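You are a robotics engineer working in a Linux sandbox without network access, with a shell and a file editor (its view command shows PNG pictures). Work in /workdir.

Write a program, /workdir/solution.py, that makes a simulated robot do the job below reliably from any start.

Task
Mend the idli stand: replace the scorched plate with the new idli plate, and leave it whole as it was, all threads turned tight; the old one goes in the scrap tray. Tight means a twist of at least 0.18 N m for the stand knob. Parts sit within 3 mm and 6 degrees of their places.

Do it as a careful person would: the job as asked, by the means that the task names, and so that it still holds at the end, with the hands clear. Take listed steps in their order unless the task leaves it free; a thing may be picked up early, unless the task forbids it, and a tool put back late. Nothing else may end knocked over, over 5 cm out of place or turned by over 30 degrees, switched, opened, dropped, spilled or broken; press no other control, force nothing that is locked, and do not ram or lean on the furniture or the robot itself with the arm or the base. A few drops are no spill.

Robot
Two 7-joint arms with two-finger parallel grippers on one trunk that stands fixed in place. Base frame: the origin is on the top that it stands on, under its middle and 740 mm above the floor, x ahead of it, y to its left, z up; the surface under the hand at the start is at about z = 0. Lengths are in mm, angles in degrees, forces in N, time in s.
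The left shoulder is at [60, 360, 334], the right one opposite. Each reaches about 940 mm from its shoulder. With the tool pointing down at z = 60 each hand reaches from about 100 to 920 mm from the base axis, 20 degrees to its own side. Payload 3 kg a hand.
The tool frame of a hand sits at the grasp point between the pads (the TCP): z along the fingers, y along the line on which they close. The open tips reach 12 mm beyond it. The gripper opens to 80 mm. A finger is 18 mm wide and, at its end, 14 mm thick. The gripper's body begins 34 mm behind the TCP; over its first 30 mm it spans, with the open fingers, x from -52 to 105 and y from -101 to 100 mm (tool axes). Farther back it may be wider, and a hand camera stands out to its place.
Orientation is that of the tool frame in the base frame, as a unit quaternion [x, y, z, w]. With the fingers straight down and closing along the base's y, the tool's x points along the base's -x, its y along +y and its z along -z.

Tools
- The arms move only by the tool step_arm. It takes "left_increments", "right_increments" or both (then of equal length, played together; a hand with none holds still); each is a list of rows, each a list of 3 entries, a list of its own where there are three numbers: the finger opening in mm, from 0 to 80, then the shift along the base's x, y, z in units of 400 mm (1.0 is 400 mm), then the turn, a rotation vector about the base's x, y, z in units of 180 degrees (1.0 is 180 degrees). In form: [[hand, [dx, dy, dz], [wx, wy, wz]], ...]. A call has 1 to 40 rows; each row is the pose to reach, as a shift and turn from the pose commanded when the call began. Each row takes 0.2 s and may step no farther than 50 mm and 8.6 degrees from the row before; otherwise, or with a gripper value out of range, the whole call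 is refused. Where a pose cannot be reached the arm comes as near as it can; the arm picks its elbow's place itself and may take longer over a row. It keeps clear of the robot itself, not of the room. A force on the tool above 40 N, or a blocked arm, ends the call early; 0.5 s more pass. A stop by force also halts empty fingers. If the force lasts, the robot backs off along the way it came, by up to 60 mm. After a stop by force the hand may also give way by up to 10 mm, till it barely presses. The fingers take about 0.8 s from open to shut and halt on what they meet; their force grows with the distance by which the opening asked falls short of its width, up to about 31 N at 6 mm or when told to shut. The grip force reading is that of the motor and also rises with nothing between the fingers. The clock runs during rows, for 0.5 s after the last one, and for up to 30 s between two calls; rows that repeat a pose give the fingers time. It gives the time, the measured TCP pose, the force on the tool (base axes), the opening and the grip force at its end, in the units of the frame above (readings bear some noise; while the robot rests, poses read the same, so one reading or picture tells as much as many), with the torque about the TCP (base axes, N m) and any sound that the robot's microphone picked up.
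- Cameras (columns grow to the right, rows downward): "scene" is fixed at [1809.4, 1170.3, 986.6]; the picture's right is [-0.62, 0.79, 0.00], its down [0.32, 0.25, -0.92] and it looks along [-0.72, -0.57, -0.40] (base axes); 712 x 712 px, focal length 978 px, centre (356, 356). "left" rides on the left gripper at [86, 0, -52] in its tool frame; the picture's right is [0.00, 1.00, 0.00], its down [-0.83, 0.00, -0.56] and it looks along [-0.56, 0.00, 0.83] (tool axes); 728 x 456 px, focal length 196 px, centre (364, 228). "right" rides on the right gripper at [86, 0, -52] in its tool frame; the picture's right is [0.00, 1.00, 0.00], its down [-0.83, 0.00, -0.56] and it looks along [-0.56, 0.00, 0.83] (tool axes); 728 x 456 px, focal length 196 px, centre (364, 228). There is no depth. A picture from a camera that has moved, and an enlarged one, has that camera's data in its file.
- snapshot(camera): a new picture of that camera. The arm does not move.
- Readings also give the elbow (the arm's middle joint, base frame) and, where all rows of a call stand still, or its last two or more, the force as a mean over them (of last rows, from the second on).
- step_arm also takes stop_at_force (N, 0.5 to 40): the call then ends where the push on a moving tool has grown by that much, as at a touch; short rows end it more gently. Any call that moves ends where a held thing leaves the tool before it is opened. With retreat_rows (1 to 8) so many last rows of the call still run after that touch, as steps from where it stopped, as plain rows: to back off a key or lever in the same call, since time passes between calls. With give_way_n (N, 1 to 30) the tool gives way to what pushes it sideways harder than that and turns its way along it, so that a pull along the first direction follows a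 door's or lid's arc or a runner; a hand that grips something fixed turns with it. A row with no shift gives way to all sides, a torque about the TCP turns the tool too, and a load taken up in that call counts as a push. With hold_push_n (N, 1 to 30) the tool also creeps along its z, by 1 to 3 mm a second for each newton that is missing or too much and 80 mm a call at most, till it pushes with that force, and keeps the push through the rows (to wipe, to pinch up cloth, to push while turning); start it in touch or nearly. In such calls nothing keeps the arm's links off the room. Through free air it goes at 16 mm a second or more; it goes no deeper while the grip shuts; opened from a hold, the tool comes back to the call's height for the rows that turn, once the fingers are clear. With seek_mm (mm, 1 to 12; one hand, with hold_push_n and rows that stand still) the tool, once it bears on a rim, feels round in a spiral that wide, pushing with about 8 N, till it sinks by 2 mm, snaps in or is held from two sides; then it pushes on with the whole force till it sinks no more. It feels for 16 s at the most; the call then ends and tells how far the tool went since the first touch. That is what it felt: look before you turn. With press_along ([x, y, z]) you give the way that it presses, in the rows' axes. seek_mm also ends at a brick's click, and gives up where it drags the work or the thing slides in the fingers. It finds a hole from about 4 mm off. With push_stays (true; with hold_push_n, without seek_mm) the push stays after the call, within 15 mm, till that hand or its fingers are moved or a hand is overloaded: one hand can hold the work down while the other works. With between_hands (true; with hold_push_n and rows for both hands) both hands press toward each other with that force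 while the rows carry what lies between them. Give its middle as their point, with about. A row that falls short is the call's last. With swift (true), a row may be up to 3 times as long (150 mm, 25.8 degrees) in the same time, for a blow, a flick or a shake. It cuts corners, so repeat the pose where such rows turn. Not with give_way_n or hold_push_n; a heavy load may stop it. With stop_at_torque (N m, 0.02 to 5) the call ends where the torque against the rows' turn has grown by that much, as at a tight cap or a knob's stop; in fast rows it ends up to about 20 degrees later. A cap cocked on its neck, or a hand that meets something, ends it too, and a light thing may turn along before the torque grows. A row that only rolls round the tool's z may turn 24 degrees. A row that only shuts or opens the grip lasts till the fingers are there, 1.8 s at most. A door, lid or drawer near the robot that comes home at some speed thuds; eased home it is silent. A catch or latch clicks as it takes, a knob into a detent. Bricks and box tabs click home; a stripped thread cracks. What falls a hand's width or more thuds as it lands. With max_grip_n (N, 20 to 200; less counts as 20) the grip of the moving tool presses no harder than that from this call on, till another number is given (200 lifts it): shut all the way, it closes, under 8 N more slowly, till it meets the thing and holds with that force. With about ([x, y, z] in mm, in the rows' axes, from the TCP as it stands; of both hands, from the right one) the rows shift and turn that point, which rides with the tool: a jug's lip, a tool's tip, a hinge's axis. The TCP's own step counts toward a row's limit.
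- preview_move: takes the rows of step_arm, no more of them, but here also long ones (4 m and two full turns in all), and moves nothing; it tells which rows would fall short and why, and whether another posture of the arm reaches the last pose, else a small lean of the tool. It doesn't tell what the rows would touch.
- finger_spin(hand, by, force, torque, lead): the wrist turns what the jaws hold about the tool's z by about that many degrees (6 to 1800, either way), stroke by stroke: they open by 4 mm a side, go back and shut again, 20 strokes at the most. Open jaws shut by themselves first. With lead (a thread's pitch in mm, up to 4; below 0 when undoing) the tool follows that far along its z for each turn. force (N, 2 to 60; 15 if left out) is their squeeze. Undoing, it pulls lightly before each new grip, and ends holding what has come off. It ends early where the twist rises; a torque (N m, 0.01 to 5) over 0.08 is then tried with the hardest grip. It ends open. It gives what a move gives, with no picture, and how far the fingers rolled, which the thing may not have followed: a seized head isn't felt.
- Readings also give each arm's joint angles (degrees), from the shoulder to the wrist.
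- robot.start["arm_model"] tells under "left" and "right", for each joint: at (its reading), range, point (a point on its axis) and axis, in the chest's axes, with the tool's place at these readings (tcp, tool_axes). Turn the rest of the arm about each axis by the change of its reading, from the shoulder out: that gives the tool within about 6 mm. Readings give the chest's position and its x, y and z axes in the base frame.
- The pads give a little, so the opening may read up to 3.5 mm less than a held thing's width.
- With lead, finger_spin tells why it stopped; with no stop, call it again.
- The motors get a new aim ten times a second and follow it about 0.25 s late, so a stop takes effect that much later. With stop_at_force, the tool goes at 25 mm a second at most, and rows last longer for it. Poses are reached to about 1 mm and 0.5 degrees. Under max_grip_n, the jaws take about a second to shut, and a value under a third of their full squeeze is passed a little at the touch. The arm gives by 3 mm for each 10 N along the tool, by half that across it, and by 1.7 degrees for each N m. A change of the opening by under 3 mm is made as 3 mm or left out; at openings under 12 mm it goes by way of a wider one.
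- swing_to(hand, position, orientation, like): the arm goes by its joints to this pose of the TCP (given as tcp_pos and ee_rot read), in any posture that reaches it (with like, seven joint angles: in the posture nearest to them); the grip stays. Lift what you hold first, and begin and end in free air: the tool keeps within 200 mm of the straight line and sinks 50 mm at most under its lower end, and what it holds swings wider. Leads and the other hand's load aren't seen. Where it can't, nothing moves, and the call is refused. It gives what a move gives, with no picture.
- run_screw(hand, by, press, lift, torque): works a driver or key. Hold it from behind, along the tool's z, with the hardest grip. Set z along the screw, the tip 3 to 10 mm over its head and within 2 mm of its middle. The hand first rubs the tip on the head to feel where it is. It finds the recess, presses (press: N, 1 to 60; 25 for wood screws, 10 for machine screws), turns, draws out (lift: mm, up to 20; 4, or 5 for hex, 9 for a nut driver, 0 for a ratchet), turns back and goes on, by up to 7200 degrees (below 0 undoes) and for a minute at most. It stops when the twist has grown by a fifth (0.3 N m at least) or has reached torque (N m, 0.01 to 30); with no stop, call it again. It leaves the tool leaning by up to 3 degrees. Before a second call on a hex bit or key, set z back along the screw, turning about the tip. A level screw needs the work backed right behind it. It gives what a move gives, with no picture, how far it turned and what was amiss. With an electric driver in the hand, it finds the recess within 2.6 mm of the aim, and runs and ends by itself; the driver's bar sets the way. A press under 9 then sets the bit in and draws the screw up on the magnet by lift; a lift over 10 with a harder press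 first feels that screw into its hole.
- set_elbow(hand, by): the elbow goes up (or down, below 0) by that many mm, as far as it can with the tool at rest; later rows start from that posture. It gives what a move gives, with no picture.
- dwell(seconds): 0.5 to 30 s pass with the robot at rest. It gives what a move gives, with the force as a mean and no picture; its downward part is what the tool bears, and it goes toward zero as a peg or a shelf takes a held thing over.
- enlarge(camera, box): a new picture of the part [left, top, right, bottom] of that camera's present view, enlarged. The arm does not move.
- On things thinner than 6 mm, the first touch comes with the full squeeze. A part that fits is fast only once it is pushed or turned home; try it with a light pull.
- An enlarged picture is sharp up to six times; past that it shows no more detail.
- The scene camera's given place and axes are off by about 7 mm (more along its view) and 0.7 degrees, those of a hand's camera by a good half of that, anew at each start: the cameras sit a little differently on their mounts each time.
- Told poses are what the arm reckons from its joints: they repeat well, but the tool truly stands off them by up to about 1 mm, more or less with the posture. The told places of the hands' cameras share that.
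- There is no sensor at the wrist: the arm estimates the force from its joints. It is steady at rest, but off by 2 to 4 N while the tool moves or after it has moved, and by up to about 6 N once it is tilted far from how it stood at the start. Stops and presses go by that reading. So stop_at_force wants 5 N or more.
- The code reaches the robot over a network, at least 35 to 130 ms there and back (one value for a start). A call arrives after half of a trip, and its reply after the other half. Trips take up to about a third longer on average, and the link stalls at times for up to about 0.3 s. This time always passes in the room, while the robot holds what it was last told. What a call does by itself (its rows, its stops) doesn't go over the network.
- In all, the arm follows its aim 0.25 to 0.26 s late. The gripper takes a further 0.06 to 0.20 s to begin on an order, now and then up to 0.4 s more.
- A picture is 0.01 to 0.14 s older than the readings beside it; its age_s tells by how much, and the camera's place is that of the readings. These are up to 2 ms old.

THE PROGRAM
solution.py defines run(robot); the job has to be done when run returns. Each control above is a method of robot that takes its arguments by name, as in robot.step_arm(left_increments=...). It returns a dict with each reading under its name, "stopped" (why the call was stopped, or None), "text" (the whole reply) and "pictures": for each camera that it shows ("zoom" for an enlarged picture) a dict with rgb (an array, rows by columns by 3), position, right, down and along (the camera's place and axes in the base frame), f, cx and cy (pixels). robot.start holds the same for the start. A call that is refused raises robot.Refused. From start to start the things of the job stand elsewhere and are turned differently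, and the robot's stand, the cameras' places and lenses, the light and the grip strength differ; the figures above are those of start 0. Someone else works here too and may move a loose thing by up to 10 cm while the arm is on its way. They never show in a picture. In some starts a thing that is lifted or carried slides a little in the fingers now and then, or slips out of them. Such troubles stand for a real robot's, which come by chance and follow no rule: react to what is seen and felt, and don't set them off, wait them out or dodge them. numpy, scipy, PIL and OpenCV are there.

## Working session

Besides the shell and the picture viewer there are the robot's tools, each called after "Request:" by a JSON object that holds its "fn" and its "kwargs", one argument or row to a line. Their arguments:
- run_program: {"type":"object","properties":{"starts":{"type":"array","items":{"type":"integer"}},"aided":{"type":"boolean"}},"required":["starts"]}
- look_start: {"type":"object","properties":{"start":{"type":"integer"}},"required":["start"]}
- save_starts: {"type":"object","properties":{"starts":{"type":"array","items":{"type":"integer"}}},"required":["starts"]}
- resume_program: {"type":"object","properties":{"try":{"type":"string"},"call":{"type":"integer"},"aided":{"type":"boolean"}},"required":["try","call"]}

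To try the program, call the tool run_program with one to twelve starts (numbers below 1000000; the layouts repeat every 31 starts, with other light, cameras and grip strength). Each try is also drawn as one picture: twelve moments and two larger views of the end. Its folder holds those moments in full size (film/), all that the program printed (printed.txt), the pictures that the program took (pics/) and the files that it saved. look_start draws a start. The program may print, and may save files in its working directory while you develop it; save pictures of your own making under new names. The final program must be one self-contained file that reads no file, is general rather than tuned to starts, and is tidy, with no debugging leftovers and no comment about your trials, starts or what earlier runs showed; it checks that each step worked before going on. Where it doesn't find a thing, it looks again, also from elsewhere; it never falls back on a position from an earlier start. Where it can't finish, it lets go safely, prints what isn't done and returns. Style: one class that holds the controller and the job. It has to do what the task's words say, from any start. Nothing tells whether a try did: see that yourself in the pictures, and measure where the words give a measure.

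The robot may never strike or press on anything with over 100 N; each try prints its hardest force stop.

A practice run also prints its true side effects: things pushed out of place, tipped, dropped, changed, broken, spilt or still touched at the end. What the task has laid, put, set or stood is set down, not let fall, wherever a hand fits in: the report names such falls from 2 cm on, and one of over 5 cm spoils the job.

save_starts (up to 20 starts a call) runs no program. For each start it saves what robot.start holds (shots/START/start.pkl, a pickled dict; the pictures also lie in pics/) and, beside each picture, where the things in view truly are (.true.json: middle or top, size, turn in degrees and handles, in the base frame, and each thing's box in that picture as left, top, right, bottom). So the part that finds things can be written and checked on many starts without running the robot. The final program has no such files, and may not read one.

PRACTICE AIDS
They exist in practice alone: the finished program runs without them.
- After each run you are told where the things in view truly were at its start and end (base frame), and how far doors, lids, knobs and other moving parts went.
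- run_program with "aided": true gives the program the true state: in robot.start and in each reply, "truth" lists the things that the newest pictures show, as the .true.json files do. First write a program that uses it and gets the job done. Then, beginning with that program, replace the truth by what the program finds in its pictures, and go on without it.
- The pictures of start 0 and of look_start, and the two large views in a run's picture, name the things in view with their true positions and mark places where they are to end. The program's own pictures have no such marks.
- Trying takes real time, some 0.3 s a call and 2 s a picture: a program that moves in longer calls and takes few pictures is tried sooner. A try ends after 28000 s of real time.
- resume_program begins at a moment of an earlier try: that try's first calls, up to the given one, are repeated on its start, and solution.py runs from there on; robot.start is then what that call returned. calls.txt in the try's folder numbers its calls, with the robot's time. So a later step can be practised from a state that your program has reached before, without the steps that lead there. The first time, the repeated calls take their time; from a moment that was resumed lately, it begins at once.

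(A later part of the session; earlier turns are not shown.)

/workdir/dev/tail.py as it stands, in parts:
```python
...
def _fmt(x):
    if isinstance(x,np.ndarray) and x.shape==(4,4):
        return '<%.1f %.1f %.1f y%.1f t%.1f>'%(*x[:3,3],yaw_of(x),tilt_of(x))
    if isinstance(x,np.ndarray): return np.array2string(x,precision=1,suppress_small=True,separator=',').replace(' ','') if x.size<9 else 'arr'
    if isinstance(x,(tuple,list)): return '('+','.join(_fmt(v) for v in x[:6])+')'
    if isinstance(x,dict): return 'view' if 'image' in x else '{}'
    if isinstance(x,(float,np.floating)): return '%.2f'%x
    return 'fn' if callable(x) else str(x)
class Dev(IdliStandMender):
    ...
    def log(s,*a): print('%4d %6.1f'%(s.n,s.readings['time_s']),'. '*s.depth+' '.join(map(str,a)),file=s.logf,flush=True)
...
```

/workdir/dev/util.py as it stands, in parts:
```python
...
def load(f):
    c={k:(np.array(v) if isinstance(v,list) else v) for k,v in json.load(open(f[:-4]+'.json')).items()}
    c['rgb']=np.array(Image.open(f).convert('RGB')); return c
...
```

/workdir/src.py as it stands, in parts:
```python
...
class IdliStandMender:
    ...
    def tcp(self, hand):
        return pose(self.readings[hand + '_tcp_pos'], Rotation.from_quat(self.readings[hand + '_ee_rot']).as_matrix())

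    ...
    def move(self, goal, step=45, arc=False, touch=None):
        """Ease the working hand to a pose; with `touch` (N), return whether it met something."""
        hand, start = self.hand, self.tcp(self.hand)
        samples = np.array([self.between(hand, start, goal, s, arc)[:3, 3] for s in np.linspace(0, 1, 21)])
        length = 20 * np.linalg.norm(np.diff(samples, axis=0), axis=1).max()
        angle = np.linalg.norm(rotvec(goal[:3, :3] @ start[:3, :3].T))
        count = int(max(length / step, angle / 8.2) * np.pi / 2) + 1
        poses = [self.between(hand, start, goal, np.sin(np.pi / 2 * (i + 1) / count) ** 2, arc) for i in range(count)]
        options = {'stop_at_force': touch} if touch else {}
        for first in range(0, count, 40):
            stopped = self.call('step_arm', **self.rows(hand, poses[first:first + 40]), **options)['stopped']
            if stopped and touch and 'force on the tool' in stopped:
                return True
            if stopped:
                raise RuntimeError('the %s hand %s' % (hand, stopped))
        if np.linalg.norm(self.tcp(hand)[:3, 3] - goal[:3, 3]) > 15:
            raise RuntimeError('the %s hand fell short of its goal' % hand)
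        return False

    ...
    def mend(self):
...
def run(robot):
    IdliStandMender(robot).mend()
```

```bash
cd /workdir && sed -n 1290,1640p solution.py
```

```text
        self.grip_top(route[0])
        self.count = None
        goal = self.stand @ pose(rotation=turn('z', self.top_error())) @ np.linalg.inv(self.stand) @ self.refuge
        self.push(at_height(self.refuge, goal[2, 3] + 5), 5, 10)
        self.move(at_height(goal, goal[2, 3] + 5), 3)
        self.set_down(at_height(goal, max(goal[2, 3] - self.top_gap(), LOWEST_ON_ROD + 4)))
        self.check_stand()

    # ------------------------------------------------------------------ handling the knob

    def knob_seat(self):
        """Where the TCP is when it grips the knob that is screwed down."""
        return np.array([*self.stand[:2, 3], KNOB_SEAT + KNOB_GRIP])

    def knob_grip(self, like):
        """The tool pose, turned like another, that grips the knob on the rod."""
        rise = THREAD_LENGTH * np.clip(1 - self.screwed / THREAD_ANGLE, 0, 1)
        return pose(self.knob_seat() + (0, 0, rise), like[:3, :3])

    def reach_round_knob(self, grip):
        self.set_fingers(48)
        self.settle(at_height(grip, grip[2, 3] + 28))
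        self.push(grip, 8, 6, 2)

    def hold_knob(self):
        self.set_fingers(0)
        if not self.holds(KNOB_WIDTH):
            raise RuntimeError('the fingers missed the knob')

    def strokes(self, way):
        """Grip the knob again and again, ready to turn it that way; yield how far the wrist can go each time."""
        knob = self.knob_seat()
        for roll in ROLLS:
            route = self.set_out([transfers(knob, [knob], [0], [0])], roll=roll, heights=[HOVER])
            if route:
                break
        else:
            raise RuntimeError('no arm has room to turn the knob')
        self.check_stand()
        place = self.stand
        self.reach_round_knob(self.knob_grip(route[0]))
        while True:
            grip = self.knob_grip(route[0] @ pose(rotation=turn('z', -way * roll)))
            strayed = apart(place, self.stand) > 3
            grip[:2, 3] = (self.stand if strayed else place)[:2, 3]
            self.set_fingers(48)
            self.roll(wrap(yaw_of(self.tcp(self.hand)) - yaw_of(grip)), 22)
            self.move(grip)
            self.hold_knob()
            if strayed and self.screwed > 300:
                self.carry_stand(place)
            yield 2 * roll

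    def carry_stand(self, place, angle=0):
        """Lift the stand a little by its knob, turn it by an angle, and set it down at a place nearby."""
        goal = pose((*place[:2, 3], 0), turn('z', angle)) @ np.linalg.inv(self.stand) @ self.tcp(self.hand)
        self.lift(goal[2, 3] + 5, step=3)
        self.move(at_height(goal, goal[2, 3] + 5), 3)
        self.move(goal, 3)
        self.check_stand()

    def turn_to(self, top):
        """How far the stand has to be turned for its top plate to lie like that."""
        return wrap(yaw_of(top) - yaw_of(self.top), 120)

    def put_back(self):
        """Undo what the twisting has shifted and turned the stand by."""
        home, self.home = self.home, None
        knob = self.knob_seat()
        route = self.set_out([transfers(knob, [knob], [self.turn_to(home)], [0])], heights=[HOVER])
        if route is None:
            raise RuntimeError('no arm has room to put the stand back')
        self.cross(route[0])
        self.check_stand()
        self.reach_round_knob(self.knob_grip(route[0]))
        self.hold_knob()
        self.check_stand()
        self.carry_stand(home, self.turn_to(home))
        self.release()

    def twist(self, angle, push, steps=1):
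        """Turn the knob while pressing on it; return how far the stand turned along, and the torque's mean reading."""
        before, torques = self.top, []
        for _ in range(steps):
            self.roll(angle / steps, 15, hold_push_n=push)
            torques.append(self.readings[self.hand + '_moment'][2])
        self.check_stand()
        slip = abs(self.turn_to(before))
        self.screwed += angle - np.sign(angle) * slip
        return slip, np.mean(torques)

    def loosen(self):
        """Turn the knob off its thread: in short steps at first, pressing harder if the stand turns along."""
        extra = 0
        for stroke in self.strokes(-1):
            tight = self.screwed > THREAD_ANGLE - 30
            for angle in [15, 15, stroke - 30] if tight else [stroke]:
                if self.twist(-angle, PUSH * (1.5 if tight else 0.7) + extra)[0] > 5:
                    extra += 3.5
                if extra > PUSH * (0.5 if tight else 1):
                    raise RuntimeError('the stand turns along with the knob')
            if self.screwed < -60:
                held_back = self.overlap(self.lying[NEW]) > 30 and self.turn_to(self.home) > -CREEP / 2
                self.lag = CREEP if held_back else 0  # a plate wedged under the stack keeps it from following
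                return self.release()

    def tighten(self):
        """Screw the knob down till the twist is ample; press harder if the stand turns along before that."""
        push, running = PUSH, []
        for stroke in self.strokes(1):
            quick = np.clip(THREAD_ANGLE - 20 - self.screwed, 0, stroke) // NIP * NIP
            for angle in filter(None, [quick] + [NIP] * int((stroke - quick) // NIP)):
                slip, torque = self.twist(angle, min(push, 2 * PUSH), 3 if angle == NIP else 1)
                if self.screwed < THREAD_ANGLE:
                    running.append(torque)
                twist, turned_along = torque - np.median(running or 0), slip > 2 and angle == NIP
                if twist > (TIGHT if turned_along else 1.5 * TIGHT) and angle == NIP and self.knob_is_down():
                    self.twist_reached = twist
                    return self.release()
                push += 4 * turned_along
                if slip > 15 or push > 3 * PUSH or self.screwed > 1.3 * THREAD_ANGLE:
                    raise RuntimeError('the knob does not come tight')

    def knob_is_down(self):
        return self.see_knob_height() < KNOB_SEAT + 3

    def lay_knob(self, drop):
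        self.refuge = drop
        self.cross(drop)
        self.set_down(drop)
        self.lying[KNOB], self.knob_hemmed_in = pose((*drop[:2, 3], 0)), False
        self.see_lying(KNOB, 40)

    def take_knob_off(self):
        """Lift the unscrewed knob off the rod, and stand it on the table."""
        knob = self.knob_seat()
        spots = self.free_spots(KNOB_ROOM, self.stand, KNOB_GRIP)
        route = self.set_out([transfers(knob, some, np.arange(-60, 61, 30), [0]) for some in spots], KNOB_LOAD)
        if route is None:
            raise RuntimeError('no arm has a clear way for the knob')
        grip, drop = route
        self.check_spot(drop, 30)
        self.cross(grip, 45)
        self.check_stand()
        grip = self.knob_grip(grip)
        self.refuge, self.missing = grip, KNOB
        self.reach_round_knob(grip)
        self.close_on(KNOB, KNOB_WIDTH)
        self.lift(grip[2, 3] + 6, step=3)
        self.call('dwell', seconds=0.5)
        self.check_stand()
        if self.top_gap() > 3:
            self.screwed, self.missing = 150, None
            return self.set_down(grip)
        self.lift(HOVER, step=8)
        self.screwed = None
        self.lay_knob(drop)

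    def fetch_knob(self, grip):
        """Take up the knob from where it lies loose."""
        self.cross(grip, 45)
        grip[:2, 3] = self.check_lying(KNOB, 110)[:2, 3]
        self.move(at_height(grip, min(HOVER, grip[2, 3] + 90)))
        self.call('dwell', seconds=0.5)
        grip[:2, 3] = self.check_lying(KNOB, 20)[:2, 3]
        self.set_fingers(52)
        self.settle(at_height(grip, grip[2, 3] + 30))
        if not self.lower(at_height(grip, grip[2, 3] + 4)):
            raise RuntimeError('the fingers do not get round the knob')
        self.close_on(KNOB, KNOB_WIDTH)
        self.refuge = self.tcp(self.hand)
        self.lift(HOVER, step=20)

    def promising(self, pairs, knob):
        """Those pairs of grip and drop that leave the knob where an arm can tip it or, if it stands, put it on."""
        spots, axes = pairs[:, 1, :3, 3], (pairs[:, 1] @ np.linalg.inv(pairs[:, 0]) @ knob)[:, :3, 2]
        if axes[0, 2] > 0.7:
            handy = self.stopovers(np.unique(spots, axis=0), self.knob_seat(), 0, KNOB_LOAD, WIGGLE)
            return pairs[(spots[:, None] == handy).all(2).any(1)]
        ends, index = np.unique(np.c_[spots, heading_of(axes).round(-1)], axis=0, return_inverse=True)
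        ways = [[tool_pose(ends[:, :3], ends[:, 3] + yaw, lean) for lean in TIPPING] for yaw in (0, 180)]
        easy = [[(self.postures(hand, T, [0])[1][:, 0] > 10) & self.has_room(T, KNOB) for T in way]
                for hand in SIDE for way in ways]
        return pairs[np.all(easy, 1).any(0)[index.ravel()]]

    def right_knob(self):
        """Tip a fallen knob a quarter turn toward upright, or move it to a handier place, or clear the way to it."""
        knob = self.lying[KNOB]
        source, tilt, turns = knob[:3, 3] + (0, 0, KNOB_GRIP), tilt_of(knob), np.arange(-90, 91, 45)
        spots, tips, moves = np.vstack(self.free_spots(KNOB_ROOM, MIDDLE, KNOB_GRIP)), [], []
        if tilt > 45 and knob[2, 3] == 0:
            yaws = heading_of(knob[:, 2]) + np.arange(0, 360, 360 if tilt < 135 else 30)
            tips.append([transfers(source, spots, turns, TIPPING[::way], yaws + 90 - 90 * way) for way in (1, -1)])
        for askew in ([0], [-30, -15, 15, 30]):
            yaws = heading_of(knob[:, 2]) + np.add.outer((0, 90, 180, 270), askew).ravel()
            moves.append([transfers(source, spots[::2], turns, [lean], yaws) for lean in range(-30, 46, 15)])
        sheltered = self.stack and knob[2, 3] == 0 and apart(knob, self.stand) < PLATE_RADIUS + 20
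        for kind in [] if sheltered else filter(len, (tips, moves)):
            choices = list(filter(len, (self.with_room(np.concatenate(pairs), KNOB) for pairs in kind)))
            route = self.set_out([self.promising(pairs, knob) for pairs in choices] + choices, KNOB_LOAD)
            if route:
                self.check_spot(route[1], 30)
                self.fetch_knob(route[0])
                return self.lay_knob(route[1])
        if not self.stack or apart(knob, self.stand) > 2.5 * PLATE_RADIUS:
            raise RuntimeError('no arm has a clear way to the knob')
        self.knob_hemmed_in = True
        self.unstack()

    def put_knob_on(self):
        """Set the knob on the tip of the rod."""
        pairs = transfers((*self.lying[KNOB][:2, 3], KNOB_GRIP), [self.knob_seat()], np.arange(-90, 91, 30), [0])
        route = self.set_out([self.with_room(pairs, KNOB)], KNOB_LOAD, WIGGLE)
        if route is None:
            return self.right_knob()
        grip, drop = route
        self.check_stand()
        self.fetch_knob(grip)
        drop[:2, 3] = self.stand[:2, 3]
        self.cross(drop)
        self.move(at_height(drop, ROD_TOP + KNOB_GRIP + 15), 10)
        self.call('dwell', seconds=0.5)
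        self.check_stand()
        self.check_held(KNOB_WIDTH, KNOB)
        drop[:3, 3] = *self.stand[:2, 3], self.tcp(self.hand)[2, 3] - self.see_knob_height(ROD_TOP + 22) + KNOB_SEAT
        self.thread(drop, ROD_TOP - KNOB_SEAT, WIGGLE)
        if self.see_knob_height() > ROD_TOP - 4:
            raise RuntimeError('the knob is not on the rod')
        self.screwed, self.missing = 0, None
        self.release()

    # ------------------------------------------------------------------ the job

    def scrapped(self):
        return SCORCHED in self.lying and apart(self.lying[SCORCHED], self.tray) < 35

    def is_propped(self, plate):
        """Whether a loose plate rests on another thing; one that is wedged under the stack is best left there."""
        rim = apply(plate, RIM_UNDERSIDE)
        if self.overlap(plate):
            nearest = np.linalg.norm(rim[:, :2] - self.stand[:2, 3], axis=1).argmin()
            return rim[nearest, 2] > self.seat(max(len(self.stack) - 1, 0)) + HUB_BOTTOM
        return rim[:, 2].max() > TRAY_TOP or apart(plate, self.tray) < 0.75 * TRAY_SIZE

    def astray(self):
        """A sound plate that lies upside down, on another thing or in the scrap tray; or None."""
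        return next((name for name, T in self.lying.items()
                     if name not in (KNOB, SCORCHED) and (tilt_of(T) > 90 or self.is_propped(T))), None)

    def nudged(self):
        """Whether the work has moved the stand; if it is far from its place, someone else put it there."""
        if self.home is None or apart(self.stand, self.home) > 45:
            return False
        return apart(self.stand, self.home) > 2 or abs(self.turn_to(self.home)) > 4

    def inspect(self):
        """Look the finished work over: the stand, then the scrap tray."""
        self.go_over(self.stand[:2, 3])
        self.check_stand()
        self.go_over(self.tray[:2, 3])
        self.see_tray()
        self.see_lying(SCORCHED, 110)
        self.inspected = self.scrapped()

    def next_step(self):
        """The step that the state of things calls for, as a method and its arguments; None when all is done."""
        if self.tall_distance is None:
            return self.survey,
        if KNOB in self.lying and (self.knob_hemmed_in or tilt_of(self.lying[KNOB]) > 45 or self.lying[KNOB][2, 3] > 0):
            return self.right_knob,
        if self.astray():
            return self.shift, self.astray()
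        if SCORCHED not in self.lying:
            if self.screwed is not None:
                return self.loosen if self.screwed > 0 else self.take_knob_off,
            return self.unstack,
        if not self.scrapped():
            return self.shift, SCORCHED
        if self.screwed is None:
            if self.stack and (abs(self.top_error()) > 3 or self.top_gap() > 4):
                return self.align_top,
            return self.restack if len(self.stack) < LEVELS else self.put_knob_on,
        if not self.twist_reached:
            return self.tighten,
        if self.nudged():
            return self.put_back,
        return None if self.inspected else (self.inspect,)

    def let_go(self):
        """Set down what the hand holds where that is safe, and draw the hand back."""
        shut = self.opening[self.hand]
        if self.refuge is not None and shut <= HUB_SHUT and self.holds((shut + 0.7, 40)):
            if apart(self.tcp(self.hand), self.refuge) > 10:
                self.cross(self.refuge, 15)
            self.lower(self.refuge)
        self.release()

    def recover(self):
        """Free the hand, then find the stand again, and the thing that went missing."""
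        self.let_go()
        if self.tall_distance is None:
            return
        self.go_over(self.stand[:2, 3])
        if self.see_stand(self.stand, 120) is None:
            self.search_stand()
        if self.missing == KNOB:
            self.search_knob()
        elif self.missing and self.count == len(self.stack) + 1:
            self.stack.append(self.missing)
        elif self.missing:
            self.lying[self.missing] = self.search_plate()
        self.missing = None

    def attempt(self, step, *arguments):
        """Carry out a step; return whether it went well."""
        try:
            step(*arguments)
        except (RuntimeError, self.robot.Refused) as trouble:
            print('%s: %s' % (step.__name__.replace('_', ' '), trouble))
            return False
        return True

    def report(self):
        faults = {'the scorched plate is not in the scrap tray': not self.scrapped(),
                  'the new plate is not on the stand': NEW not in self.stack,
                  'the stand lacks plates': len(self.stack) < LEVELS,
                  'the knob has not been screwed on tight': not self.twist_reached,
                  'the work has not been looked over': not self.inspected}
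        if any(faults.values()):
            print('Not done: %s.' % '; '.join(fault for fault, present in faults.items() if present))
        else:
            print('Done: the stand is mended, its knob tightened with about %.2f N m.' % self.twist_reached)

    def mend(self):
        troubles, step = 0, self.next_step()
        for _ in range(MOST_STEPS):
            if step is None or troubles > MOST_TROUBLES:
                break
            if self.attempt(*step):
                step = self.next_step()
            else:
                troubles, step = troubles + 1, (self.recover,)
        if step is not None and not self.attempt(self.let_go):
            self.attempt(self.release)
        for hand in SIDE:
            self.attempt(self.park, hand)
        self.report()


def run(robot):
    IdliStandMender(robot).mend()
```

```bash
cd /workdir && ls runs/061_start329/film runs/061_start329/pics | head -120; awk '{print $1,$2,$4}' runs/061_start329/calls.txt | sed -n 540,797p | tr '\n' ';' | sed 's/step_arm/s/g; s/dwell/d/g'
```

```text
runs/061_start329/film:
00_0s.png
01_40s.png
02_93s.png
03_135s.png
04_191s.png
05_265s.png
06_412s.png
07_567s.png
08_702s.png
09_820s.png
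10_1013s.png
11_1153s.png

runs/061_start329/pics:
000_left.json
000_left.png
000_right.json
000_right.png
000_scene.json
000_scene.png
005_left.json
005_left.png
012_right.json
012_right.png
019_left.json
019_left.png
026_right.json
026_right.png
030_zoom.json
030_zoom.png
034_zoom.json
034_zoom.png
039_zoom.json
039_zoom.png
046_zoom.json
046_zoom.png
053_zoom.json
053_zoom.png
064_zoom.json
064_zoom.png
068_zoom.json
068_zoom.png
075_zoom.json
075_zoom.png
082_zoom.json
082_zoom.png
088_zoom.json
088_zoom.png
099_zoom.json
099_zoom.png
114_zoom.json
114_zoom.png
116_zoom.json
116_zoom.png
119_zoom.json
119_zoom.png
126_zoom.json
126_zoom.png
133_zoom.json
133_zoom.png
139_zoom.json
139_zoom.png
146_zoom.json
146_zoom.png
153_zoom.json
153_zoom.png
160_zoom.json
160_zoom.png
167_zoom.json
167_zoom.png
173_zoom.json
173_zoom.png
180_zoom.json
180_zoom.png
187_zoom.json
187_zoom.png
193_zoom.json
193_zoom.png
200_zoom.json
200_zoom.png
206_zoom.json
206_zoom.png
213_zoom.json
213_zoom.png
225_zoom.json
225_zoom.png
228_zoom.json
228_zoom.png
241_zoom.json
241_zoom.png
252_zoom.json
252_zoom.png
260_zoom.json
260_zoom.png
263_zoom.json
263_zoom.png
277_zoom.json
277_zoom.png
280_zoom.json
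280_zoom.png
288_zoom.json
288_zoom.png
295_zoom.json
295_zoom.png
298_zoom.json
298_zoom.png
312_zoom.json
312_zoom.png
316_zoom.json
316_zoom.png
323_zoom.json
323_zoom.png
331_zoom.json
331_zoom.png
334_zoom.json
334_zoom.png
348_zoom.json
348_zoom.png
351_zoom.json
540 811.5 s;541 811.6 preview_move;542 814.1 s;543 815.2 d;544 815.5 preview_move;545 817.7 s;546 819.5 swing_to;547 820.6 d;548 820.6 enlarge;549 820.9 enlarge;550 826.0 swing_to;551 829.6 s;552 833.1 s;553 836.2 swing_to;554 836.2 snapshot;555 838.3 swing_to;556 839.3 d;557 839.4 enlarge;558 843.9 swing_to;559 847.5 s;560 851.0 s;561 855.3 swing_to;562 855.4 preview_move;563 857.1 s;564 858.2 d;565 858.2 enlarge;566 860.8 s;567 861.8 d;568 861.9 enlarge;569 863.5 s;570 864.6 d;571 864.6 enlarge;572 866.2 s;573 867.2 d;574 868.4 s;575 869.4 d;576 870.1 s;577 871.2 d;578 871.9 s;579 872.9 s;580 874.7 s;581 876.3 s;582 880.1 s;583 883.4 s;584 884.5 d;585 885.8 s;586 886.9 d;587 886.9 enlarge;588 887.1 enlarge;589 888.1 s;590 889.1 d;591 889.9 s;592 890.9 d;593 892.3 s;594 894.5 s;595 894.6 enlarge;596 896.3 s;597 896.4 preview_move;598 897.5 s;599 898.6 d;600 898.8 preview_move;601 900.9 s;602 904.4 swing_to;603 904.5 preview_move;604 906.2 s;605 907.3 d;606 907.3 enlarge;607 908.6 s;608 909.6 d;609 910.4 s;610 911.4 d;611 912.2 s;612 913.4 d;613 914.2 s;614 916.1 s;615 916.8 s;616 918.2 s;617 918.9 s;618 920.4 s;619 923.8 s;620 923.9 enlarge;621 925.4 s;622 927.3 s;623 928.1 s;624 929.1 s;625 932.5 s;626 932.6 enlarge;627 934.1 s;628 936.0 s;629 936.8 s;630 938.4 s;631 941.8 s;632 941.8 enlarge;633 943.5 s;634 945.5 s;635 946.2 s;636 947.8 s;637 951.2 s;638 951.2 enlarge;639 952.9 s;640 954.9 s;641 955.6 s;642 956.6 s;643 959.9 s;644 960.0 enlarge;645 961.5 s;646 963.4 s;647 964.2 s;648 965.3 s;649 968.7 s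;650 968.7 enlarge;651 970.2 s;652 972.1 s;653 972.9 s;654 974.0 s;655 977.4 s;656 977.4 enlarge;657 978.9 s;658 980.9 s;659 981.7 s;660 982.8 s;661 986.2 s;662 986.2 enlarge;663 987.9 s;664 990.1 s;665 990.8 s;666 992.0 s;667 995.3 s;668 995.4 enlarge;669 997.1 s;670 999.0 s;671 999.8 s;672 1000.9 s;673 1004.3 s;674 1004.3 enlarge;675 1005.8 s;676 1007.8 s;677 1008.5 s;678 1009.7 s;679 1013.0 s;680 1013.0 enlarge;681 1015.1 s;682 1017.2 s;683 1018.0 s;684 1019.1 s;685 1022.5 s;686 1022.5 enlarge;687 1024.2 s;688 1026.2 s;689 1026.9 s;690 1028.5 s;691 1031.9 s;692 1031.9 enlarge;693 1033.4 s;694 1035.4 s;695 1036.1 s;696 1037.3 s;697 1040.6 s;698 1040.7 enlarge;699 1042.2 s;700 1044.1 s;701 1044.9 s;702 1046.0 s;703 1047.8 s;704 1047.8 enlarge;705 1049.2 s;706 1050.6 s;707 1052.0 s;708 1052.0 enlarge;709 1053.5 s;710 1054.8 s;711 1056.2 s;712 1056.2 enlarge;713 1057.7 s;714 1059.0 s;715 1060.3 s;716 1060.4 enlarge;717 1062.1 s;718 1063.4 s;719 1064.8 s;720 1064.8 enlarge;721 1066.3 s;722 1067.6 s;723 1069.0 s;724 1069.0 enlarge;725 1070.5 s;726 1071.8 s;727 1073.2 s;728 1073.2 enlarge;729 1074.7 s;730 1076.0 s;731 1077.4 s;732 1077.4 enlarge;733 1078.9 s;734 1080.2 s;735 1081.6 s;736 1081.6 enlarge;737 1083.1 s;738 1084.5 s;739 1085.8 s;740 1086.0 enlarge;741 1087.5 s;742 1088.8 s;743 1090.2 s;744 1090.2 enlarge;745 1091.8 s;746 1093.1 s;747 1094.5 s;748 1094.5 enlarge;749 1096.0 s;750 1097.3 s;751 1098.7 s;752 1098.7 enlarge;753 1100.2 s;754 1101.5 s;755 1102.9 s;756 1102.9 enlarge;757 1104.4 s;758 1105.7 s;759 1107.2 s;760 1107.2 enlarge;761 1108.7 s;762 1110.2 s;763 1111.5 s;764 1111.5 enlarge;765 1111.7 enlarge;766 1113.9 s;767 1114.0 preview_move;768 1115.1 s;769 1116.1 d;770 1116.3 preview_move;771 1118.4 s;772 1121.3 swing_to;773 1121.4 preview_move;774 1123.2 s;775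 1124.2 d;776 1125.1 s;777 1126.2 d;778 1126.2 enlarge;779 1127.4 enlarge;780 1128.3 s;781 1128.4 preview_move;782 1129.2 s;783 1130.2 d;784 1130.5 preview_move;785 1132.6 s;786 1136.0 swing_to;787 1137.0 d;788 1137.1 enlarge;789 1138.2 swing_to;790 1139.3 d;791 1139.3 enlarge;792 1143.7 swing_to;793 1144.7 d;794 1144.8 snapshot;795 1144.8 enlarge;796 1149.0 swing_to;797 1152.5 s;
```

```bash
cd /workdir && ls runs/061_start329/pics | grep png | tail -12; ls runs/061_start323/pics | grep png | tail -22; cat runs/061_start323/printed.txt; awk '{print $1,$2,$4}' runs/061_start323/calls.txt | tail -75 | tr '\n' ';' | sed 's/step_arm/s/g; s/dwell/d/g'; cat runs/061_start329/pics/$(ls runs/061_start329/pics | grep json | tail -1)
```

```text
806_zoom.png
810_zoom.png
814_zoom.png
818_zoom.png
822_zoom.png
823_zoom.png
837_zoom.png
838_zoom.png
847_zoom.png
850_zoom.png
853_right.png
854_zoom.png
788_zoom.png
792_zoom.png
797_zoom.png
801_zoom.png
805_zoom.png
809_zoom.png
813_zoom.png
817_zoom.png
821_zoom.png
825_zoom.png
829_zoom.png
833_zoom.png
837_zoom.png
838_zoom.png
852_zoom.png
862_zoom.png
866_zoom.png
867_zoom.png
876_zoom.png
879_zoom.png
882_right.png
883_zoom.png
loosen: the stand is not as it was left
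put back: the stand is not as it was left
Done: the stand is mended, its knob tightened with about 0.47 N m.
752 1201.4 s;753 1202.9 s;754 1204.3 s;755 1204.5 enlarge;756 1206.1 s;757 1207.5 s;758 1209.0 s;759 1209.1 enlarge;760 1210.7 s;761 1212.2 s;762 1213.6 s;763 1213.7 enlarge;764 1215.3 s;765 1216.7 s;766 1218.1 s;767 1218.2 enlarge;768 1219.8 s;769 1221.3 s;770 1222.7 s;771 1222.8 enlarge;772 1224.4 s;773 1225.8 s;774 1227.2 s;775 1227.4 enlarge;776 1229.0 s;777 1230.4 s;778 1231.8 s;779 1231.9 enlarge;780 1232.2 enlarge;781 1233.8 s;782 1234.0 preview_move;783 1235.2 s;784 1236.3 d;785 1236.6 preview_move;786 1238.8 s;787 1240.3 swing_to;788 1240.5 preview_move;789 1242.3 s;790 1243.4 d;791 1244.8 s;792 1246.0 d;793 1246.1 enlarge;794 1247.5 s;795 1248.6 d;796 1249.4 s;797 1250.5 d;798 1251.3 s;799 1252.4 d;800 1253.2 s;801 1255.3 s;802 1256.5 s;803 1256.6 enlarge;804 1258.0 s;805 1261.4 s;806 1263.1 s;807 1263.2 enlarge;808 1264.9 enlarge;809 1266.5 s;810 1266.7 preview_move;811 1267.9 s;812 1269.0 d;813 1269.5 preview_move;814 1271.7 s;815 1274.7 swing_to;816 1275.8 d;817 1275.9 enlarge;818 1277.3 swing_to;819 1278.4 d;820 1278.5 enlarge;821 1281.3 swing_to;822 1282.5 d;823 1282.6 snapshot;824 1282.7 enlarge;825 1286.5 swing_to;826 1290.2 s;{"position": [217.6, -110.5, 471.6], "right": [-0.8658, 0.5003, 0.0017], "down": [0.5003, 0.8658, 0.0], "along": [-0.0015, 0.0009, -1.0], "f": 523.8, "cx": 364.0, "cy": 225.3, "age_s": 0.097}
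```

```bash
cd /workdir && python - <<'E'
import cv2, numpy as np, json
def sheet(run, ids, out):
    ims=[]
    for i in ids:
        im=cv2.imread(f'runs/{run}/pics/{i}_zoom.png'); j=json.load(open(f'runs/{run}/pics/{i}_zoom.json'))
        print(run,i,j['position'],j['f'],j['cx'],j['cy'])
        im=cv2.resize(im,(546,342)); cv2.putText(im,f'{run[-3:]} {i}',(5,20),0,0.7,(0,0,255),2); ims.append(im)
    return np.hstack(ims)
a=sheet('061_start329',[822,837,838],0)
b=sheet('061_start323',[862,866,867],0)
cv2.imwrite('dev/v.png',np.vstack([a,b]))
E
```

```text
061_start329 822 [93.6, 147.9, 215.0] 311.8 368.0 272.6
061_start329 837 [205.3, 66.1, 271.7] 388.0 357.1 327.1
061_start329 838 [205.3, 66.1, 271.7] 217.5 355.7 253.4
061_start323 862 [226.5, 102.5, 218.8] 285.1 353.1 295.7
061_start323 866 [248.7, 151.7, 218.8] 299.9 426.1 285.5
061_start323 867 [248.7, 151.6, 218.8] 195.7 364.0 228.0
```

View /workdir/dev/v.png

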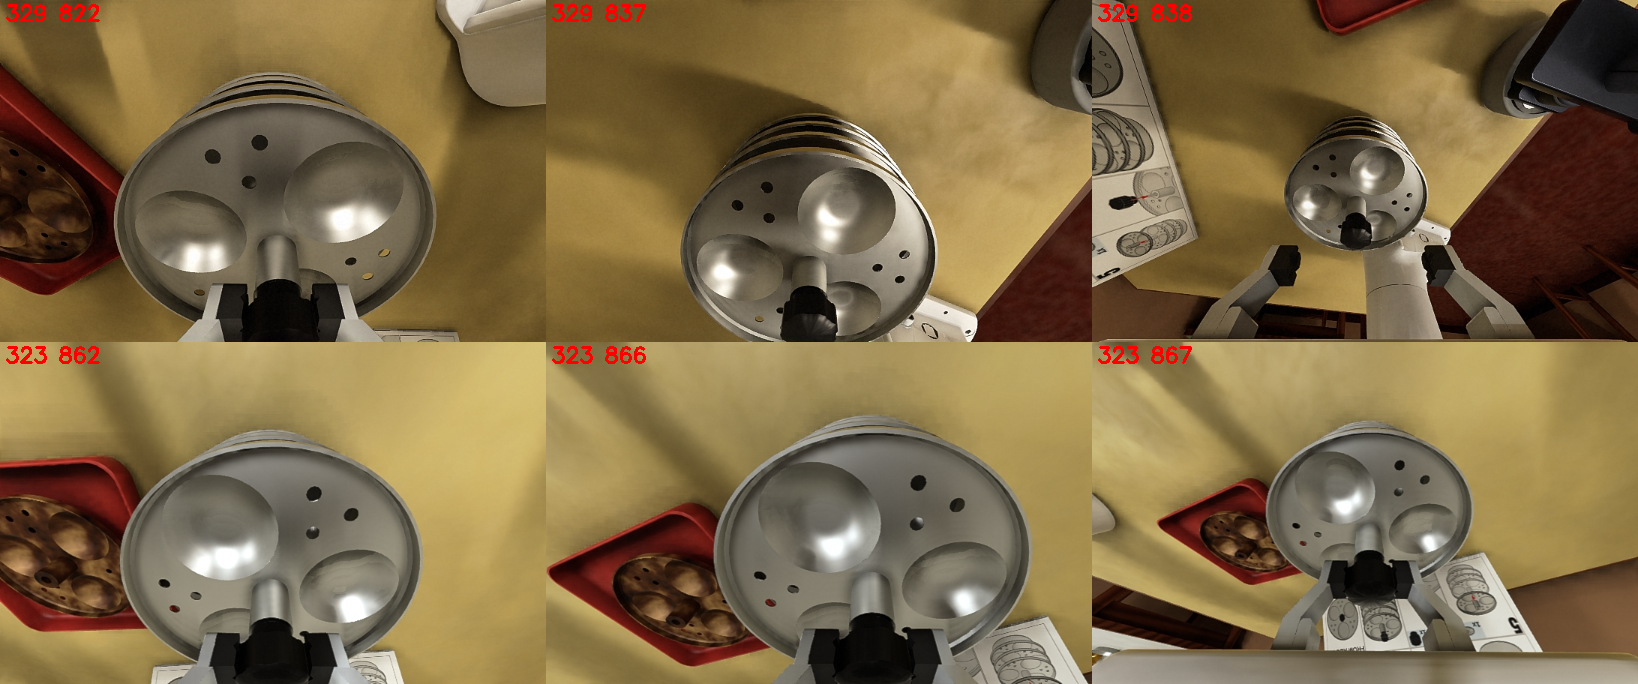

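```bash
cd /workdir && cat dev/tail.py dev/mk.sh dev/lg.sh; cat dev/hook_slip.py | head -40; sed -n 60,135p runs/061_start323/calls.txt | awk '{print $1,$2,$4}' | tr '\n' ';' | sed 's/step_arm/s/g; s/dwell/d/g'; ls runs/061_start323/pics | grep png | head -24 | tr '\n' ' '
```

```text
# ---- development harness (not part of the final program)
import time, traceback, pickle, os
def _fmt(x):
    if isinstance(x,np.ndarray) and x.shape==(4,4):
        return '<%.1f %.1f %.1f y%.1f t%.1f>'%(*x[:3,3],yaw_of(x),tilt_of(x))
    if isinstance(x,np.ndarray): return np.array2string(x,precision=1,suppress_small=True,separator=',').replace(' ','') if x.size<9 else 'arr'
    if isinstance(x,(tuple,list)): return '('+','.join(_fmt(v) for v in x[:6])+')'
    if isinstance(x,dict): return 'view' if 'image' in x else '{}'
    if isinstance(x,(float,np.floating)): return '%.2f'%x
    return 'fn' if callable(x) else str(x)
class Dev(IdliStandMender):
    def __init__(s,robot):
        s.logf=open('log.txt','w'); s.depth=0; s.n=0
        class R:
            Refused=robot.Refused; start=robot.start
            def __getattr__(_,name):
                def f(**k):
                    s.n+=1
                    try: r=getattr(robot,name)(**k)
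                    except robot.Refused as e: s.log('REFUSED',name,e); raise
                    h=k.get('hand') or ('left' if 'left_increments' in k else 'right')
                    if name=='preview_move' and 'every' not in r['text']: s.log('PREVIEW',r['text'][:260])
                    if r.get('stopped') or name=='finger_spin' or r.get('sound'):
                        s.log('STOP',name,h,r[h+'_tcp_pos'],'F',r[h+'_wrist_force'],'M',r[h+'_moment'],'w',r[h+'_gripper_width'],str(r['stopped'])[:110],{a:b for a,b in r.items() if a in('fingers rolled','strokes','sound')})
                    extra=[a for a in r if not a.startswith(('left_','right_','chest','time_s','stopped','text','pictures','truth','every','fingers rolled','strokes')) and 'would fall' not in a]
                    extra=[a for a in extra if not ('joints allow' in a or a=='taken' or 'cx and cy' in a)]
                    if extra: s.log('EXTRA',{a:r[a] for a in extra})
                    return r
                return f
        super().__init__(R())
    def log(s,*a): print('%4d %6.1f'%(s.n,s.readings['time_s']),'. '*s.depth+' '.join(map(str,a)),file=s.logf,flush=True)
    def truth(s):
        if 'truth' not in s.robot.start: return
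        T=s.robot.snapshot(camera=s.hand)['truth']
        s.log('TRUTH',' | '.join('%s %s y%s t%s'%(t['name'][-10:],t['centre'],t['yaw'],t.get('tilt')) for t in T if 'scrap' not in t['name'] and 'leaf' not in t['name']).replace('.0',''))
    def dump(s):
        pickle.dump({k:v for k,v in s.__dict__.items() if k not in('robot','logf','readings') and not callable(v)},open('state_%03d.pkl'%s.n,'wb'))
def _wrap(name,enter):
    f=getattr(IdliStandMender,name,None)
    if f is None: return
    def g(s,*a,**k):
        if enter:
            if s.depth==0: s.dump()
            s.log('>',name,*[_fmt(v) for v in a]); s.depth+=1
        t=time.process_time()
        try: r=f(s,*a,**k)
        except Exception as e:
            if enter: s.log('!',name,repr(e),'at',[f.name for f in traceback.extract_tb(e.__traceback__) if f.name!='g'],_fmt(s.tcp(s.hand)),s.readings[s.hand+'_gripper_width'])
            raise
        finally: s.depth-=enter
        if not enter: s.log(name,s.hand[0],*[_fmt(v) for v in a if name in('see_lying','close_on','thread','calibrate')],'->',_fmt(r),*_more(s,name,a))
        elif s.depth==0: s.truth()
        return r
    g.__name__=name; setattr(Dev,name,g)
def _more(s,name,a):
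    if name=='calibrate': X=s.camera_error[a[0]]; return [X[:3,3].round(2),rotvec(X[:3,:3]).round(2),_fmt(s.top)]
    if name=='see_stand': return [_fmt(s.top),s.top_scorched,'q%.2f'%s.q]
    if name in('see_lying','see_held'): return ['q%.2f'%s.q]+([_fmt(s.tcp(s.hand)@s.lastheld)] if name=='see_held' else [])
    if name in('close_on','thread','set_down','grip_top','twist'): return [_fmt(s.tcp(s.hand)),s.readings[s.hand+'_gripper_width'],s.readings[s.hand+'_gripper_force']]
    if name=='set_out': return [np.round(s.readings[s.hand+'_joint angles']).astype(int)]
    return []
_fit=IdliStandMender.fit
def _f(s,*a,**k):
    r=_fit(s,*a,**k); s.q=r[1]; return r
Dev.fit=_f; Dev.q=0
_sh=IdliStandMender.see_held
def _h(s,*a):
    s.lastheld=_sh(s,*a); return s.lastheld
IdliStandMender.see_held=_h
for _n in 'survey put_back loosen align_top take_knob_off put_knob_on tighten unstack restack shift recover flip right_knob inspect search_plate search_stand search_knob'.split(): _wrap(_n,1)
for _n in 'twist see_knob_height grip_top calibrate see_stand see_lying see_held close_on thread set_out search_tray'.split(): _wrap(_n,0)
def run(robot):
    if RESUME:
        st=pickle.load(open(RESUME,'rb')); s0=pickle.load(open(os.path.dirname(RESUME)+'/start.pkl','rb'))
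        now=dict(robot.start); robot.start={**s0,**({'truth':[]} if 'truth' in now else {})}
        d=Dev(robot); d.readings.update(now); d.__dict__.update(st); d.depth=0
    else:
        pickle.dump({k:v for k,v in robot.start.items() if k!='truth'},open('start.pkl','wb')); d=Dev(robot)
    try: HOOK(d) if HOOK else d.mend()
    except Exception: d.log(traceback.format_exc()[-700:]); d.log(d.readings['text'].replace('\n',' | ')[-1500:]); print('FAILED')
RESUME=None; HOOK=None
#!/bin/bash
# usage: mk.sh [extra python text]
cd /workdir; (cat src.py dev/tail.py; echo "$1") > solution.py; python -c "import ast;ast.parse(open('solution.py').read())" && date
#!/bin/bash
# lg.sh run pattern before after
grep -v -E ' twist ' runs/$1/log.txt | sed -e 's/stopped in row/row/; s/the force on the tool changed by as much as was asked.*/touch/; s/out of reach, approached as far as the arm can/OOR/; s/RuntimeError//; s/idli plate/p/g; s/stand //g' | cut -c1-${5:-230} | grep -m1 -B${3:-8} -A${4:-3} -E "$2"
def HOOK(d):
    push=d.push; done=set()
    def p(goal,step,touch,slack=4):
        level=len(d.stack)
        if (step,touch)==(8,12) and level not in done and level in (0,2,3):
            push(at_height(goal,d.refuge[2,3]+(40 if level==0 else 12)),step,touch,slack)
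            done.add(level); d.set_fingers(26); d.set_fingers(HUB_SHUT); d.log('SLIP',level,d.readings[d.hand+'_gripper_width'])
        return push(goal,step,touch,slack)
    d.push=p; d.mend()
60 107.3 swing_to;61 108.6 s;62 109.7 d;63 109.8 enlarge;64 110.2 preview_move;65 111.8 s;66 115.5 swing_to;67 116.7 s;68 117.8 d;69 117.9 enlarge;70 121.2 preview_move;71 122.6 s;72 125.2 swing_to;73 126.4 d;74 126.5 enlarge;75 130.8 swing_to;76 134.4 s;77 138.1 s;78 140.9 swing_to;79 145.5 swing_to;80 145.6 preview_move;81 145.7 preview_move;82 147.0 swing_to;83 147.1 preview_move;84 147.2 preview_move;85 152.2 swing_to;86 155.1 swing_to;87 158.7 s;88 162.4 s;89 164.7 swing_to;90 164.8 preview_move;91 165.6 s;92 166.7 d;93 166.8 enlarge;94 172.1 s;95 172.9 s;96 174.1 d;97 174.2 enlarge;98 176.3 s;99 177.5 d;100 177.6 enlarge;101 179.0 d;102 180.8 s;103 181.9 d;104 182.8 s;105 183.9 d;106 184.7 s;107 186.7 s;108 188.6 s;109 190.4 s;110 192.4 s;111 194.7 s;112 196.9 s;113 198.3 s;114 199.7 s;115 201.0 s;116 202.3 s;117 204.3 s;118 208.8 s;119 213.7 s;120 217.7 s;121 220.2 s;122 221.7 s;123 225.7 s;124 229.1 s;125 230.0 s;126 230.1 preview_move;127 232.3 s;128 233.4 d;129 233.6 enlarge;130 234.0 preview_move;131 236.2 s;132 238.6 swing_to;133 242.2 s;134 246.1 s;135 250.1 swing_to;000_left.png 000_right.png 000_scene.png 009_left.png 016_right.png 023_left.png 030_right.png 034_zoom.png 037_zoom.png 042_zoom.png 049_zoom.png 056_zoom.png 066_zoom.png 071_zoom.png 078_zoom.png 085_zoom.png 091_zoom.png 115_zoom.png 120_zoom.png 123_zoom.png 157_zoom.png 168_zoom.png 169_zoom.png 179_zoom.png 
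```

```bash
cd /workdir && cat > dev/hook_watch.py <<'E'
def HOOK(d):
    call=d.call
    def c(control,**k):
        r=call(control,**k)
        if d.twist_reached and control!='dwell':
            T=d.robot.snapshot(camera='scene')['truth']
            d.log('W',control,_fmt(d.tcp(d.hand)),np.round(d.readings[d.hand+'_joint angles']).astype(int),d.readings[d.hand+'_wrist_force'],[(t['centre'],t['yaw']) for t in T if 'foot' in t['name']])
        return r
    d.call=c; d.mend()
E
dev/mk.sh "$(cat dev/hook_watch.py)"
```

```text
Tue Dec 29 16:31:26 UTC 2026
```

Request:
{"fn": "run_program", "kwargs": {
  "starts": [329,323],
  "aided": true
}}

```text
start 329: the program ran to its end; ended at 1088 s after 791 calls; force stops 0; side effects: none; picture: runs/062_start329/film.png
truly, at the start (base frame, mm): idli stand foot middle [177.0, 146.0, 82.0], turned -82.0 degrees; idli plate middle [256.0, 401.0, 21.0], turned -107.0 degrees; idli plate middle [177.0, 146.0, 69.0], turned -22.0 degrees; idli plate middle [178.0, 146.0, 99.0], turned -82.0 degrees; idli plate middle [178.0, 146.0, 129.0], turned -22.0 degrees; stand knob middle [177.0, 146.0, 163.0], turned -82.0 degrees; scorched plate middle [177.0, 146.0, 39.0], turned -82.0 degrees; scrap top [218.0, -109.0, 4.0], turned -59.0 degrees; idli stand leaflet middle [593.0, 264.0, 133.0], turned -94.0 degrees
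truly, at the end (base frame, mm): idli stand foot middle [178.0, 145.0, 82.0], turned -80.0 degrees; idli plate middle [178.0, 146.0, 39.0], turned -82.0 degrees; idli plate middle [178.0, 146.0, 69.0], turned -22.0 degrees; idli plate middle [178.0, 146.0, 99.0], turned 37.0 degrees; idli plate middle [178.0, 146.0, 129.0], turned -22.0 degrees; stand knob middle [178.0, 145.0, 163.0], turned -36.0 degrees; scorched plate middle [218.0, -109.0, 25.0], turned -75.0 degrees; scrap top [218.0, -109.0, 4.0], turned -59.0 degrees
Done: the stand is mended, its knob tightened with about 0.34 N m.

start 323: the program ran to its end; ended at 1291 s after 861 calls; force stops 0; side effects: none; picture: runs/062_start323/film.png
truly, at the start (base frame, mm): idli stand foot middle [321.0, 104.0, 82.0], turned -65.0 degrees; idli plate middle [345.0, 268.0, 21.0], turned 29.0 degrees; idli plate middle [321.0, 104.0, 69.0], turned 18.0 degrees; idli plate middle [322.0, 104.0, 99.0], turned -31.0 degrees; idli plate middle [321.0, 104.0, 129.0], turned 29.0 degrees; stand knob middle [321.0, 104.0, 163.0], turned -64.0 degrees; scorched plate middle [322.0, 104.0, 39.0], turned -32.0 degrees; scrap top [301.0, -154.0, 4.0], turned -102.0 degrees; idli stand leaflet middle [659.0, 3.0, 133.0], turned -98.0 degrees; scrap tray middle [301.0, -154.0, 14.0], turned -102.0 degrees
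truly, at the end (base frame, mm): idli plate middle [321.0, 105.0, 39.0], turned -31.0 degrees; idli plate middle [321.0, 105.0, 69.0], turned 29.0 degrees; idli plate middle [322.0, 104.0, 99.0], turned 88.0 degrees; idli plate middle [322.0, 105.0, 129.0], turned 148.0 degrees; stand knob middle [321.0, 105.0, 163.0], turned -28.0 degrees; scorched plate middle [302.0, -153.0, 25.0], turned -25.0 degrees; scrap top [301.0, -154.0, 4.0], turned -102.0 degrees
loosen: the stand is not as it was left
put back: the stand is not as it was left
Done: the stand is mended, its knob tightened with about 0.46 N m.
```

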